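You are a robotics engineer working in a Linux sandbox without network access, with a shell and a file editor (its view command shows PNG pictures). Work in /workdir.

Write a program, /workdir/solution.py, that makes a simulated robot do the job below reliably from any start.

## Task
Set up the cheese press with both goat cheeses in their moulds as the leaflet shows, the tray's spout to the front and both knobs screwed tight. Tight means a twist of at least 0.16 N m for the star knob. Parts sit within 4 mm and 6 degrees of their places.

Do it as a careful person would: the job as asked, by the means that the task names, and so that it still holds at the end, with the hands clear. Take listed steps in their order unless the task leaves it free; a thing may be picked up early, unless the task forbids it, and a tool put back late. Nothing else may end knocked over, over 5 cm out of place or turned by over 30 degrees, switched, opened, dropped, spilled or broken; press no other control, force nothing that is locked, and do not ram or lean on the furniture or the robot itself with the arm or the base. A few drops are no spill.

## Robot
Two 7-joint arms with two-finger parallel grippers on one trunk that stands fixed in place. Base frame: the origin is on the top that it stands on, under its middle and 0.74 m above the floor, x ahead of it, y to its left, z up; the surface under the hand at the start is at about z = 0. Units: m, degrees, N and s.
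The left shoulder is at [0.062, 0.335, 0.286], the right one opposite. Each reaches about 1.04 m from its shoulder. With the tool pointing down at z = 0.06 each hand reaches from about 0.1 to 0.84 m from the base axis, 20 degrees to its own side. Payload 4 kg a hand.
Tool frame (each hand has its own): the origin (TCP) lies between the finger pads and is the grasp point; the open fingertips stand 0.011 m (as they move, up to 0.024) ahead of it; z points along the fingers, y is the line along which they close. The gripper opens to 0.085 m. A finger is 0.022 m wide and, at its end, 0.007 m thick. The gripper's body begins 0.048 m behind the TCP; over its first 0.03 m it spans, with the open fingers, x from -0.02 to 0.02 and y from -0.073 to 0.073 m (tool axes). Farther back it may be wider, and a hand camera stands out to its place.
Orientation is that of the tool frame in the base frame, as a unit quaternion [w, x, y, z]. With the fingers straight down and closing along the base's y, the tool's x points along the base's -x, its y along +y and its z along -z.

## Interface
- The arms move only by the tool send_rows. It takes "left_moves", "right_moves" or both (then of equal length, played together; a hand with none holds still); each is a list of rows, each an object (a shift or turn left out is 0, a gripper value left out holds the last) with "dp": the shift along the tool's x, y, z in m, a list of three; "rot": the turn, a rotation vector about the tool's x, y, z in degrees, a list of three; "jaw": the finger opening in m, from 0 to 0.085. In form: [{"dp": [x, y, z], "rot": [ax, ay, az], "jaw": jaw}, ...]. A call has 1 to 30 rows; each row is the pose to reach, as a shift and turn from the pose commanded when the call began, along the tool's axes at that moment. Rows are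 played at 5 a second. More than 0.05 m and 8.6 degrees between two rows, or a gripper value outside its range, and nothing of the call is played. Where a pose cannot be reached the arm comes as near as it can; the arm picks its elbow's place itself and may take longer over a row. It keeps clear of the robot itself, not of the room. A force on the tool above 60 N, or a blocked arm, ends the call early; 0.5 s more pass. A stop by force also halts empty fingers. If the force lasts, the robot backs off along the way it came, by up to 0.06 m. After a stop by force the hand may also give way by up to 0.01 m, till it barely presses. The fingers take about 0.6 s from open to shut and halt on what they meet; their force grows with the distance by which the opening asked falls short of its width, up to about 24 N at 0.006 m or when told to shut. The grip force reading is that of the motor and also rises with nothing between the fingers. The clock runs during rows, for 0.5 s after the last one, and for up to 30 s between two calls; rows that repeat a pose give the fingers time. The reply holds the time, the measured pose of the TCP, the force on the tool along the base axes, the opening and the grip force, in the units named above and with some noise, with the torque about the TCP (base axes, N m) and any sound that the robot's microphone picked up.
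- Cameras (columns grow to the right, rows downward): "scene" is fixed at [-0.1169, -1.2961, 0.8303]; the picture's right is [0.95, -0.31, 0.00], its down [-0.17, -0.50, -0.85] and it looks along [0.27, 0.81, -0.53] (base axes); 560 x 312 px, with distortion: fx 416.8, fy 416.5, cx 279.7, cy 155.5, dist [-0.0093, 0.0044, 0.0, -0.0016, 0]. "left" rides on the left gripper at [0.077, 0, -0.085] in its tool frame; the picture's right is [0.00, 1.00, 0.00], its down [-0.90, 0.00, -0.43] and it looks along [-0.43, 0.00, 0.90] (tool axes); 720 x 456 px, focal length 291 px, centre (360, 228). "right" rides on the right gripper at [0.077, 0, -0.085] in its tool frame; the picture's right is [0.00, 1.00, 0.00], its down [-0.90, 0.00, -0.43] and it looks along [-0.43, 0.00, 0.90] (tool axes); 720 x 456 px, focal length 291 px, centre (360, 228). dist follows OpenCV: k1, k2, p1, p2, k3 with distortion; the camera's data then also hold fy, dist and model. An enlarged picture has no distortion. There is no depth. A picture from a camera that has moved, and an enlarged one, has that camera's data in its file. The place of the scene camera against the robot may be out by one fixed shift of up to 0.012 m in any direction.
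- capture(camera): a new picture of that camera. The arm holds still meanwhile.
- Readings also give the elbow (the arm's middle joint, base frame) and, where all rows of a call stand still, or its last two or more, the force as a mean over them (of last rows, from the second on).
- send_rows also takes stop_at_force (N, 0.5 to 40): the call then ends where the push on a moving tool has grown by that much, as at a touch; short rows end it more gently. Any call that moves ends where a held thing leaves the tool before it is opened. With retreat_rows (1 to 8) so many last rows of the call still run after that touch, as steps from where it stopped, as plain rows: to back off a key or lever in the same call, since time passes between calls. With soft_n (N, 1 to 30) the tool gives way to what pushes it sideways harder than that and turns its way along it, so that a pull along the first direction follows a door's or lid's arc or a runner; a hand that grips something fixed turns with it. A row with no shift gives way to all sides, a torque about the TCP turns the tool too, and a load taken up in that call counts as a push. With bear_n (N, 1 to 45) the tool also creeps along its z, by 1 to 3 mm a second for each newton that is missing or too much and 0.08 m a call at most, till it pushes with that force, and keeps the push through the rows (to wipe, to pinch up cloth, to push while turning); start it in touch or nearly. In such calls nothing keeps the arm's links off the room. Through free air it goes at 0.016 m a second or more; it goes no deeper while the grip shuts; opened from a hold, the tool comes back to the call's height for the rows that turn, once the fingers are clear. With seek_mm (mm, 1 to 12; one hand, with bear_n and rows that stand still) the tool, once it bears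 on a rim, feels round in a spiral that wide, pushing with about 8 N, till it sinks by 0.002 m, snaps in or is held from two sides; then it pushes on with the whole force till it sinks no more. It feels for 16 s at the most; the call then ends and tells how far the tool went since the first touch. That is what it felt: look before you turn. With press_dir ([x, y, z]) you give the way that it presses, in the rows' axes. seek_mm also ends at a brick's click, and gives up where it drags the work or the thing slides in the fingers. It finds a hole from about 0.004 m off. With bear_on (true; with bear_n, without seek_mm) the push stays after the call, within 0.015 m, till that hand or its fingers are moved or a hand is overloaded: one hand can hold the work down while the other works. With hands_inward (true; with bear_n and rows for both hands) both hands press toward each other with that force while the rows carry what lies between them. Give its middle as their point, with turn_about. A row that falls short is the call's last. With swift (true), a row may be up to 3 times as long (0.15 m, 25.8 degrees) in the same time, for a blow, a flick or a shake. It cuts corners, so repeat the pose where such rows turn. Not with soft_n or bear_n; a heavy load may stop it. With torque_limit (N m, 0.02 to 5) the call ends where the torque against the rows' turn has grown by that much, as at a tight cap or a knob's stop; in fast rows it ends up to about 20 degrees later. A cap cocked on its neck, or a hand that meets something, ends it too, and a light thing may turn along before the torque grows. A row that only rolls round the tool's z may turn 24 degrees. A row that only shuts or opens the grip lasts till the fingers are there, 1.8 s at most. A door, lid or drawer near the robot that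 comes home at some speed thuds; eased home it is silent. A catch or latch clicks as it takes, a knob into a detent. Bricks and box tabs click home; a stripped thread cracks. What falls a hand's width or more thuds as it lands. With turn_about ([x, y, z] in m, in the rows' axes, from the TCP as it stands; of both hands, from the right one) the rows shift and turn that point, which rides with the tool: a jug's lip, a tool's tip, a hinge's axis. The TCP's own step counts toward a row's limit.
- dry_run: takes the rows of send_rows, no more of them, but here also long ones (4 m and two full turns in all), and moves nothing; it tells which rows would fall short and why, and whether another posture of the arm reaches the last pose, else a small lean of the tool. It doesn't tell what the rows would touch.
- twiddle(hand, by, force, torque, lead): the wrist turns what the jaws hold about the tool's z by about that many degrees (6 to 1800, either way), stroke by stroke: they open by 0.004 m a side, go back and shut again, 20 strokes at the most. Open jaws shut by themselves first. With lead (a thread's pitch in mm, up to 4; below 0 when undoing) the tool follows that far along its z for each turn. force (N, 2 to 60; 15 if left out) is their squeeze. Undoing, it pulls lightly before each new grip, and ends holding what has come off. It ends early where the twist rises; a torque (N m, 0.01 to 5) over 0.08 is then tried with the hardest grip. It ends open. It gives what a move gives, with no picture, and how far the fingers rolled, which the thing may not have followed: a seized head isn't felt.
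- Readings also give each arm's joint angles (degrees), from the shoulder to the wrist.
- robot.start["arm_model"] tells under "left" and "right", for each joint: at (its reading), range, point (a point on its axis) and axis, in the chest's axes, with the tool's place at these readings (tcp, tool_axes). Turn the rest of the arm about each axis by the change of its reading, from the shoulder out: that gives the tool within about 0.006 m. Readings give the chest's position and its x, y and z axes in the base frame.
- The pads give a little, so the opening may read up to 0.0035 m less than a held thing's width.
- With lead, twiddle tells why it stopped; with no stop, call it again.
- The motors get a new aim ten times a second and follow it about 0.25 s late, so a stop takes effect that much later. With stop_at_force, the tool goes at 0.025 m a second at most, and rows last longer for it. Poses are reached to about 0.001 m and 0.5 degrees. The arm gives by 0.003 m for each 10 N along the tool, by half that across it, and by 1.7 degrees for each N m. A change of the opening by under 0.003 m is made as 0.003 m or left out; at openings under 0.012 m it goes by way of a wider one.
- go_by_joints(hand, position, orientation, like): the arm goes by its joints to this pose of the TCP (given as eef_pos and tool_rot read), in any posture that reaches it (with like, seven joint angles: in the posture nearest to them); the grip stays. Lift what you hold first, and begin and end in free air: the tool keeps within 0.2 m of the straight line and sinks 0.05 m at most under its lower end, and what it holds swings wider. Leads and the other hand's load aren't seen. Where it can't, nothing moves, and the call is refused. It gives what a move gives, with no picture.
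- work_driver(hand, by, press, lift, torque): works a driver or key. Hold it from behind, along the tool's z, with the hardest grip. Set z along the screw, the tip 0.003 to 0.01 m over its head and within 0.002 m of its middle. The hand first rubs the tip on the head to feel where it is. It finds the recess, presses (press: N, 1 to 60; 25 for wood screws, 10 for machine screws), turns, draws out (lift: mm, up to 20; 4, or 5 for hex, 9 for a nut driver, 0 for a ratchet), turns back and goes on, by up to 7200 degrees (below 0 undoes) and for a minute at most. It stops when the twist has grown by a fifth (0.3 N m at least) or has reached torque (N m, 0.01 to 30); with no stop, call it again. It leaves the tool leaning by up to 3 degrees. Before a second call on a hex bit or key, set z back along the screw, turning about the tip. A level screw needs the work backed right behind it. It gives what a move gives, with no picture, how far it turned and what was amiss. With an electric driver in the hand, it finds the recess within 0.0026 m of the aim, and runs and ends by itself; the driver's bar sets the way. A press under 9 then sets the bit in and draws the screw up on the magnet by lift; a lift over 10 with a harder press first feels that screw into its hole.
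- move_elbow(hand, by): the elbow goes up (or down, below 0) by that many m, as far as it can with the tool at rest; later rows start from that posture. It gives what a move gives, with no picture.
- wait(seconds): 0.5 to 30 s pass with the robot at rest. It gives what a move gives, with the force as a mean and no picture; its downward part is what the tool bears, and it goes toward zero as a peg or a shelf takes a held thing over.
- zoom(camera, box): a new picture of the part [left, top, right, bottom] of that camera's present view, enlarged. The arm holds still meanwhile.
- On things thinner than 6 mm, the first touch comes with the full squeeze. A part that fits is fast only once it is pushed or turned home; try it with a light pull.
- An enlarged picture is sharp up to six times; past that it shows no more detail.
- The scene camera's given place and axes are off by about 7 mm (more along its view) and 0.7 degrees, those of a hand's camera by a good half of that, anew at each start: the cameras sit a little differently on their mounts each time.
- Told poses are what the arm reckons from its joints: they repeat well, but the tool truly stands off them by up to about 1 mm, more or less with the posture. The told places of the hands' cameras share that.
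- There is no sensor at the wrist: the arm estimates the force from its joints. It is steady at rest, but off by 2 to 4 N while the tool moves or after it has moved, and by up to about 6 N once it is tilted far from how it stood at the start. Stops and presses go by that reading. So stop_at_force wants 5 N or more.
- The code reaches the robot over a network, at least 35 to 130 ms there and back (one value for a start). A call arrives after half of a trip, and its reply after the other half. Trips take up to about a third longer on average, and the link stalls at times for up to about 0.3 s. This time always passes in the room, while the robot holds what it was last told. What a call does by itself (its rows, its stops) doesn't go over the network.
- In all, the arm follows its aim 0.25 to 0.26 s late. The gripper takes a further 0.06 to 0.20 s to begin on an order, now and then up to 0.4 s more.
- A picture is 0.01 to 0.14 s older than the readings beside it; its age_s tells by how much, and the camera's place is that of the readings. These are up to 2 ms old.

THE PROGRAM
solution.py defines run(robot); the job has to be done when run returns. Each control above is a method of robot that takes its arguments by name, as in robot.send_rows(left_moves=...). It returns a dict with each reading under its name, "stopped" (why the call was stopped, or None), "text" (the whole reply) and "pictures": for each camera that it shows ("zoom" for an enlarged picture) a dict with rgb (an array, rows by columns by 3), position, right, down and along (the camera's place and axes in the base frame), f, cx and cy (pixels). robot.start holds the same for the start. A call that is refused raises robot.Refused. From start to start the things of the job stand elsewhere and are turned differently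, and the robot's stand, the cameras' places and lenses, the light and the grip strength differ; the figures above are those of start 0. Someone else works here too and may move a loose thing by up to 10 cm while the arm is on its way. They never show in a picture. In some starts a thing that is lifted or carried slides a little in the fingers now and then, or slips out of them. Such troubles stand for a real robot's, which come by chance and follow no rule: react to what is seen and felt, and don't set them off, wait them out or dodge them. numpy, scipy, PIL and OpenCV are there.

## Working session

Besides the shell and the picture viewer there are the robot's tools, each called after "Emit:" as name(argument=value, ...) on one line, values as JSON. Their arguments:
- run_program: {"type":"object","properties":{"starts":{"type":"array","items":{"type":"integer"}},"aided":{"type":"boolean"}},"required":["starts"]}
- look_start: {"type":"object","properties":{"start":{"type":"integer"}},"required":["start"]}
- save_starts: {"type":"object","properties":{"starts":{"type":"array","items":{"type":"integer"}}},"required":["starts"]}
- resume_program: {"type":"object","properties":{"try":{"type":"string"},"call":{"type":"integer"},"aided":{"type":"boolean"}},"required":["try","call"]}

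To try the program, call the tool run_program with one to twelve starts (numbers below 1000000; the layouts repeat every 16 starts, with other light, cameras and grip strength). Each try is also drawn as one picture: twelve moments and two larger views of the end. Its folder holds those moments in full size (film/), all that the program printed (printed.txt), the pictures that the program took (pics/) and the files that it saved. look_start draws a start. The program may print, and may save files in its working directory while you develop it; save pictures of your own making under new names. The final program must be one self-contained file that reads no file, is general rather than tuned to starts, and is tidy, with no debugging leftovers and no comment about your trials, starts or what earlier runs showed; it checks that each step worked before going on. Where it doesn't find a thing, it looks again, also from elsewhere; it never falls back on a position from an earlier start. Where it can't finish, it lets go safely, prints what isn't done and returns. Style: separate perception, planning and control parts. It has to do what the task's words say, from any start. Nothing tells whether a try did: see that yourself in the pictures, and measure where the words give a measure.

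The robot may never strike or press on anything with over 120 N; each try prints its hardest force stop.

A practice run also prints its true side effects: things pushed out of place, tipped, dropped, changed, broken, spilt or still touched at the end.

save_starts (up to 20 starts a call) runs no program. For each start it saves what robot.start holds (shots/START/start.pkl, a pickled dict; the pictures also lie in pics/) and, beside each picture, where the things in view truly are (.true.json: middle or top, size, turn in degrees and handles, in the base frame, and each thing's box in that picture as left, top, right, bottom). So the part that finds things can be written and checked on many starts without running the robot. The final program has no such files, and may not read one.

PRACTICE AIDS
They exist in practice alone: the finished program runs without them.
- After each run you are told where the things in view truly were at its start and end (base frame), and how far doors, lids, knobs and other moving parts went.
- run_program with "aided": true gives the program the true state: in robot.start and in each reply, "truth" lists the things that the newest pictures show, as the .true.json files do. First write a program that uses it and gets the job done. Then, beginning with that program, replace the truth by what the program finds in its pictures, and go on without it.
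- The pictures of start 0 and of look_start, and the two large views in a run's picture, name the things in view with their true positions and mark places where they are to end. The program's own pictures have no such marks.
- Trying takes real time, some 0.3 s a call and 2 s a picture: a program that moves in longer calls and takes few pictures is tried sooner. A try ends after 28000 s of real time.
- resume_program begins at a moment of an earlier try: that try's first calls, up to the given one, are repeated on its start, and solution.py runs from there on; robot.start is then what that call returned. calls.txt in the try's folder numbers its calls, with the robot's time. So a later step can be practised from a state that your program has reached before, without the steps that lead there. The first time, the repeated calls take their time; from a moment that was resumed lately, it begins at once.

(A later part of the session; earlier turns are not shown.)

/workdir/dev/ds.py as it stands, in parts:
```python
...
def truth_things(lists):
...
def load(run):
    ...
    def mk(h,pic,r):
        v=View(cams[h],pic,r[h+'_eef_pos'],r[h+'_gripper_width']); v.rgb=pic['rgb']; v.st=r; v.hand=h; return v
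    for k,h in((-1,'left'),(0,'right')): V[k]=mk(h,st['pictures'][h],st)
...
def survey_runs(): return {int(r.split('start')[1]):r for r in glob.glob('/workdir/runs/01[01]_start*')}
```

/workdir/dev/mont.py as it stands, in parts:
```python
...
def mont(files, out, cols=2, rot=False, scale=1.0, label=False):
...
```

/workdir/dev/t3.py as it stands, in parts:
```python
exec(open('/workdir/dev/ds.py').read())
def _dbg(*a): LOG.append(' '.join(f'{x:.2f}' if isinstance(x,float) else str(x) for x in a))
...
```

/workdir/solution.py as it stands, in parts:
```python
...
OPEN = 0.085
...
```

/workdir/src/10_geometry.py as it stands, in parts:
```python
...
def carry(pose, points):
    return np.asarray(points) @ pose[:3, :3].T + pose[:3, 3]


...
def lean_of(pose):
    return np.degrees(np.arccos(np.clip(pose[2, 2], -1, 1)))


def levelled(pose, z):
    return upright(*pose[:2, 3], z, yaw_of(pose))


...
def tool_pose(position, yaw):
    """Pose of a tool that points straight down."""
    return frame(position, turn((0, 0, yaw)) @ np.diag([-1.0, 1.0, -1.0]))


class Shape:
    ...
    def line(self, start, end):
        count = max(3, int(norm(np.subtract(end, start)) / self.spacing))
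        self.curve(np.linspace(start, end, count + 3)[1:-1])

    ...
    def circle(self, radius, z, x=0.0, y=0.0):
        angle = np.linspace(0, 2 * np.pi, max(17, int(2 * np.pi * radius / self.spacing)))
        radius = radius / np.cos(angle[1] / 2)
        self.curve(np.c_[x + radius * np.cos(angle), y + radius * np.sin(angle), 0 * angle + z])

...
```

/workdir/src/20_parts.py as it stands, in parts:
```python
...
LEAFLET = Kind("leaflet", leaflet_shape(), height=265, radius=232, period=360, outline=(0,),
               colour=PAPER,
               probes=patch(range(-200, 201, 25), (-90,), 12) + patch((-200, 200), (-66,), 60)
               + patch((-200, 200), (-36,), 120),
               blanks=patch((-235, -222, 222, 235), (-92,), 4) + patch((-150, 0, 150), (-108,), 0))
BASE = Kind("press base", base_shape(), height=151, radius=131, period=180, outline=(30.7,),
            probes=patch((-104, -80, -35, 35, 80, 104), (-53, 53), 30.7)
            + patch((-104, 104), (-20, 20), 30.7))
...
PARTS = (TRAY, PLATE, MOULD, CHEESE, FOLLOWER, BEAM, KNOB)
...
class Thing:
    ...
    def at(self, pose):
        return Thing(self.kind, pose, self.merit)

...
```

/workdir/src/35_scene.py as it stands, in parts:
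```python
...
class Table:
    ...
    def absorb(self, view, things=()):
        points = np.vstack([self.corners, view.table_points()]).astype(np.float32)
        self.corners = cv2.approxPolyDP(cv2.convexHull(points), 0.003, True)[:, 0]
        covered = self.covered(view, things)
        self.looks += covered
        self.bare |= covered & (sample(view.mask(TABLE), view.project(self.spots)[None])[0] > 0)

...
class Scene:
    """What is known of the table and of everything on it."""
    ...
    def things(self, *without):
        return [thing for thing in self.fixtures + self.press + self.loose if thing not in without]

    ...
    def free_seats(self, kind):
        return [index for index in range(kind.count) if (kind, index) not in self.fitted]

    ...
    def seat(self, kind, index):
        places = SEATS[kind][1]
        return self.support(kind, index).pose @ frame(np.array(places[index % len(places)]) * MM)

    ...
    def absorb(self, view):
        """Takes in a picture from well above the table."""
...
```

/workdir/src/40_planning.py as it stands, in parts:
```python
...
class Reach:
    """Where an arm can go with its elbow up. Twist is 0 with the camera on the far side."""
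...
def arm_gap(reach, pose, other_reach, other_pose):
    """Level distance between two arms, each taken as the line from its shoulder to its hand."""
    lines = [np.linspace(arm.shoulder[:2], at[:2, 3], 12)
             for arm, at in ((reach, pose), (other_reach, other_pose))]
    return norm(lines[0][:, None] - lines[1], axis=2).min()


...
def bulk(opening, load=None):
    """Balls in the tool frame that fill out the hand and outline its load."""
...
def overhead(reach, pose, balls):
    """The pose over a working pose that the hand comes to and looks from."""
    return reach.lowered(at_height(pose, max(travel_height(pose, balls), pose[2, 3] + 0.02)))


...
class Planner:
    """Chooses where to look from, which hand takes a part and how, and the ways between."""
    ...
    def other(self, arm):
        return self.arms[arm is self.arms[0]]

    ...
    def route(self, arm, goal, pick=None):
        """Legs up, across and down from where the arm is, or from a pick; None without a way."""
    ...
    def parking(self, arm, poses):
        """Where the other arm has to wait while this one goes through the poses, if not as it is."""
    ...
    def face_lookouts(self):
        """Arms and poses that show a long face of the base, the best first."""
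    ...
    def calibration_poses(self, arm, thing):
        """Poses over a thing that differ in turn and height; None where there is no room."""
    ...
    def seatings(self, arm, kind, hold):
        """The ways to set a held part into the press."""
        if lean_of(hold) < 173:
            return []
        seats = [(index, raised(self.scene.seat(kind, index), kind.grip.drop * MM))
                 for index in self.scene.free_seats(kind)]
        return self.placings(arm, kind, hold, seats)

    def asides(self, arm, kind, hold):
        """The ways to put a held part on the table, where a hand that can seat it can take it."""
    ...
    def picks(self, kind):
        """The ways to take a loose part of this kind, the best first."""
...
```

```bash
cd /workdir; cat > dev/t4.py <<'E'
exec(open('/workdir/dev/ds.py').read())
def _dbg(*a): pass
class FA:
    def __init__(s,st,name,cam):
        s.name=name; s.reach=Reach(st,name); s.camera=cam; s.load=None; s.pose=tool_pose(st[name+'_eef_pos'],0); s.opening=OPEN
    @property
    def twist(s): return s.reach.twist(s.pose)
ims=[]
for s,run in sorted(survey_runs().items()):
    if len(sys.argv)>1 and str(s) not in sys.argv[1:]: continue
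    st,cams,V=load(run); TT=truth_things([v.st.get('truth') for v in V.values()]+[json.load(open(f'/workdir/shots/{s}/pics/000_scene.true.json'))['things']])
    arms=[FA(st,h,cams[h]) for h in('left','right')]
    sc=Scene([a.reach.shoulder for a in arms]); P=Planner(sc,arms); t0=time.time()
    for t in TT:
        if t.kind is BASE: sc.base=t
        elif t.kind is LEAFLET: sc.leaflet=t
        else: sc.loose.append(t)
    for v in V.values(): sc.table.absorb(v,sc.fixtures+sc.press)
    im=np.full((450,560,3),255,np.uint8); X=lambda p:(int(280-p[1]*300),int(340-p[0]*300))
    cv2.polylines(im,[np.array([X(p) for p in sc.table.corners])],True,(255,0,0))
    for p,b in zip(sc.table.spots,sc.table.bare):
        if b: cv2.circle(im,X(p),1,(255,200,200),-1)
    for t in sc.things():
        for p in carry(t.pose,t.kind.shape.points): cv2.circle(im,X(p),0,(0,0,0))
    for p in [a.reach.shoulder for a in arms]+[(0,0)]: cv2.circle(im,X(p),15,(0,128,0),1)
    out=[]
    fl=P.face_lookouts(); out.append(f'face{len(fl)}')
    for a in arms: out.append(a.name[0]+'cal'+str(int(P.calibration_poses(a,sc.base) is not None))); a.camera.calibrated=True
    def go(a,goal):
        legs=P.route(a,goal)
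        if not legs: out.append('NOROUTE'); a.pose=goal; return
        pk=P.parking(a,legs[1][::3])
        o=P.other(a)
        if pk is not None: o.pose=pk; cv2.circle(im,X(pk[:2,3]),4,(255,0,255),1); cv2.line(im,X(pk[:2,3]),X(o.reach.shoulder),(255,0,255))
        g=min(arm_gap(a.reach,p,o.reach,o.pose) for p in legs[1])
        if g<.2: out.append(f'gap{g:.2f}')
        if a.load: cv2.polylines(im,[np.array([X(p[:2,3]) for p in legs[1]])],False,(0,0,255) if a.name=='right' else (0,160,0))
        z=max(p[2,3] for p in legs[1])
        if a.load and z>.27: out.append(f'z{z:.2f}')
        a.pose=goal
    for kind in PARTS:
        n=0
        while sc.free_seats(kind) and n<5:
            n+=1; pk=P.picks(kind)
            if not pk: out.append('NOPICK '+kind.name); i=sc.free_seats(kind)[0]; sc.fitted[kind,i]=Thing(kind,sc.seat(kind,i)); continue
            p=pk[0]; a=p.arm; go(a,overhead(a.reach,p.pose,bulk(OPEN))); a.pose=p.pose; sc.loose.remove(p.thing); a.load=p.thing.at(inv(p.hold))
            pl=P.seatings(a,kind,p.hold) or P.asides(a,kind,p.hold)
            if not pl: out.append('NOPLACE '+kind.name); a.load=None; continue
            c,i,pose=pl[0]; go(a,overhead(a.reach,pose,bulk(OPEN,a.load)))
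            out.append(f"{kind.name.split()[-1][:2]}:{a.name[0]}{p.cost:.1f}"+(f'/t{180-lean_of(p.pose):.0f}' if lean_of(p.pose)<179 else '')+('>aside' if i is None else ''))
            if i is None: sc.loose.append(Thing(kind,levelled(pose@a.load.pose,0))); cv2.circle(im,X(pose[:2,3]),6,(0,128,255),2)
            else: sc.fitted[kind,i]=Thing(kind,levelled(pose@a.load.pose,sc.seat(kind,i)[2,3]))
            a.load=None
    print(s,f'{time.time()-t0:.0f}s',' '.join(out)); cv2.putText(im,str(s),(5,20),0,.7,(0,0,0)); ims.append(im)
mont(ims,'/workdir/dev/a.png',4)
E
python3 dev/t4.py
```

```text
0 8s face191 lcal1 rcal1 tr:r2.6 pl:r1.0 mo:l0.1 gap0.11 gap0.11 mo:r0.4 ch:r1.9 ch:r2.4 fo:r1.6 fo:r1.7 gap0.15 gap0.15 be:l0.3 kn:r9.6/t8>aside kn:r0.0 kn:r11.3/t16>aside kn:r0.1
1 7s face241 lcal1 rcal1 tr:l2.5 pl:l0.9 mo:l0.3 mo:l1.8 ch:l1.8 ch:l1.9 fo:l1.6 fo:r10.4/t8>aside fo:r1.5 gap0.18 gap0.18 be:r1.0 kn:r0.1 kn:l0.3
2 7s face302 lcal1 rcal1 tr:r2.2 pl:r0.7 mo:l0.1 gap0.05 gap0.05 mo:r1.1 ch:r2.0 ch:r3.7 fo:r1.6 fo:r1.6 gap0.12 gap0.12 be:l1.2 kn:l0.2 kn:r0.2
3 6s face212 lcal1 rcal1 tr:l2.2 pl:l0.7 mo:l0.2 mo:l0.2 ch:r1.8 ch:r1.9 fo:r1.6 fo:r1.7 gap0.18 gap0.18 be:l0.3 kn:r0.2 kn:r0.2
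4 7s face245 lcal1 rcal1 tr:r2.4 pl:r1.0 gap0.12 gap0.12 mo:r0.3 mo:r1.3 ch:r1.8 ch:r1.9 fo:r1.6 fo:r1.7 be:r0.2 kn:r0.1 gap0.10 gap0.10 kn:l9.7/t8>aside kn:r0.3
5 6s face196 lcal1 rcal1 tr:r2.5 pl:r0.8 mo:l0.1 gap0.09 gap0.09 mo:r0.4 ch:r1.9 ch:r1.9 fo:r1.6 fo:r1.7 be:l0.3 kn:r0.1 kn:l0.5
6 6s face285 lcal1 rcal1 tr:l2.3 pl:l0.8 mo:l0.2 mo:l0.2 ch:l1.9 gap0.17 gap0.17 ch:l1.9 fo:l1.6 gap0.17 gap0.17 fo:l1.7 be:r0.3 kn:r0.1 kn:l0.5
7 7s face156 lcal1 rcal1 tr:l2.2 pl:l1.3 mo:l0.2 gap0.08 gap0.08 mo:r0.5 ch:r1.9 ch:r3.4 fo:r1.7 fo:r3.0 be:r0.2 kn:r1.7 gap0.14 gap0.12 z0.39 kn:l10.8/t8>aside gap0.16 gap0.16 kn:l0.1
8 7s face286 lcal1 rcal1 tr:l2.9 pl:l0.8 mo:l0.2 mo:l0.3 gap0.15 gap0.15 ch:l1.9 gap0.20 gap0.20 ch:l1.9 fo:l1.6 gap0.20 gap0.20 fo:l1.8 gap0.12 gap0.12 be:r3.0 kn:r0.2 kn:r0.2
9 6s face201 lcal1 rcal1 tr:r2.6 pl:l0.8 mo:l0.2 mo:l0.2 ch:r1.8 ch:r1.9 fo:r1.6 gap0.14 gap0.14 fo:l1.8 be:l0.1 kn:r0.2 kn:r0.2
10 6s face232 lcal1 rcal1 tr:r3.3 gap0.16 gap0.16 pl:r0.9 gap0.13 gap0.13 mo:r0.3 gap0.16 gap0.16 mo:r1.3 ch:r1.9 ch:r1.9 fo:r1.6 fo:r2.9 be:r0.3 kn:r0.2 kn:l1.6
11 6s face294 lcal1 rcal1 tr:l2.4 pl:l1.0 mo:l0.2 mo:l0.2 ch:l1.9 ch:l2.5 fo:l1.6 fo:l1.7 gap0.17 gap0.17 be:r0.5 kn:r0.2 kn:l0.3
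12 6s face231 lcal1 rcal1 tr:l2.2 gap0.18 gap0.18 pl:r1.0 mo:l0.1 mo:l0.2 ch:r1.8 ch:r1.9 fo:r1.6 fo:r1.7 gap0.13 gap0.13 be:l1.3 kn:r0.2 kn:r0.2
13 6s face174 lcal1 rcal1 tr:r2.4 pl:r0.9 gap0.18 gap0.18 mo:r0.2 gap0.10 gap0.10 mo:r0.3 ch:r1.9 ch:r1.9 fo:r1.6 gap0.15 gap0.15 fo:l8.3>aside fo:r1.7 be:r0.3 kn:r0.4 kn:r2.0
14 7s face154 lcal1 rcal1 tr:l2.2 pl:l0.8 mo:l0.3 gap0.05 gap0.05 mo:r0.5 ch:r1.9 ch:r1.9 fo:r1.6 gap0.17 gap0.17 fo:l9.7/t8>aside fo:l2.9 gap0.13 gap0.13 be:l0.4 kn:l0.1 kn:r0.3
15 7s face208 lcal1 rcal1 tr:l2.2 pl:r1.0 mo:l0.1 gap0.09 gap0.09 mo:r0.4 ch:r1.9 ch:r1.9 fo:r1.6 fo:r10.4/t8>aside fo:r1.5 be:l0.3 kn:r0.1 kn:r0.2
```

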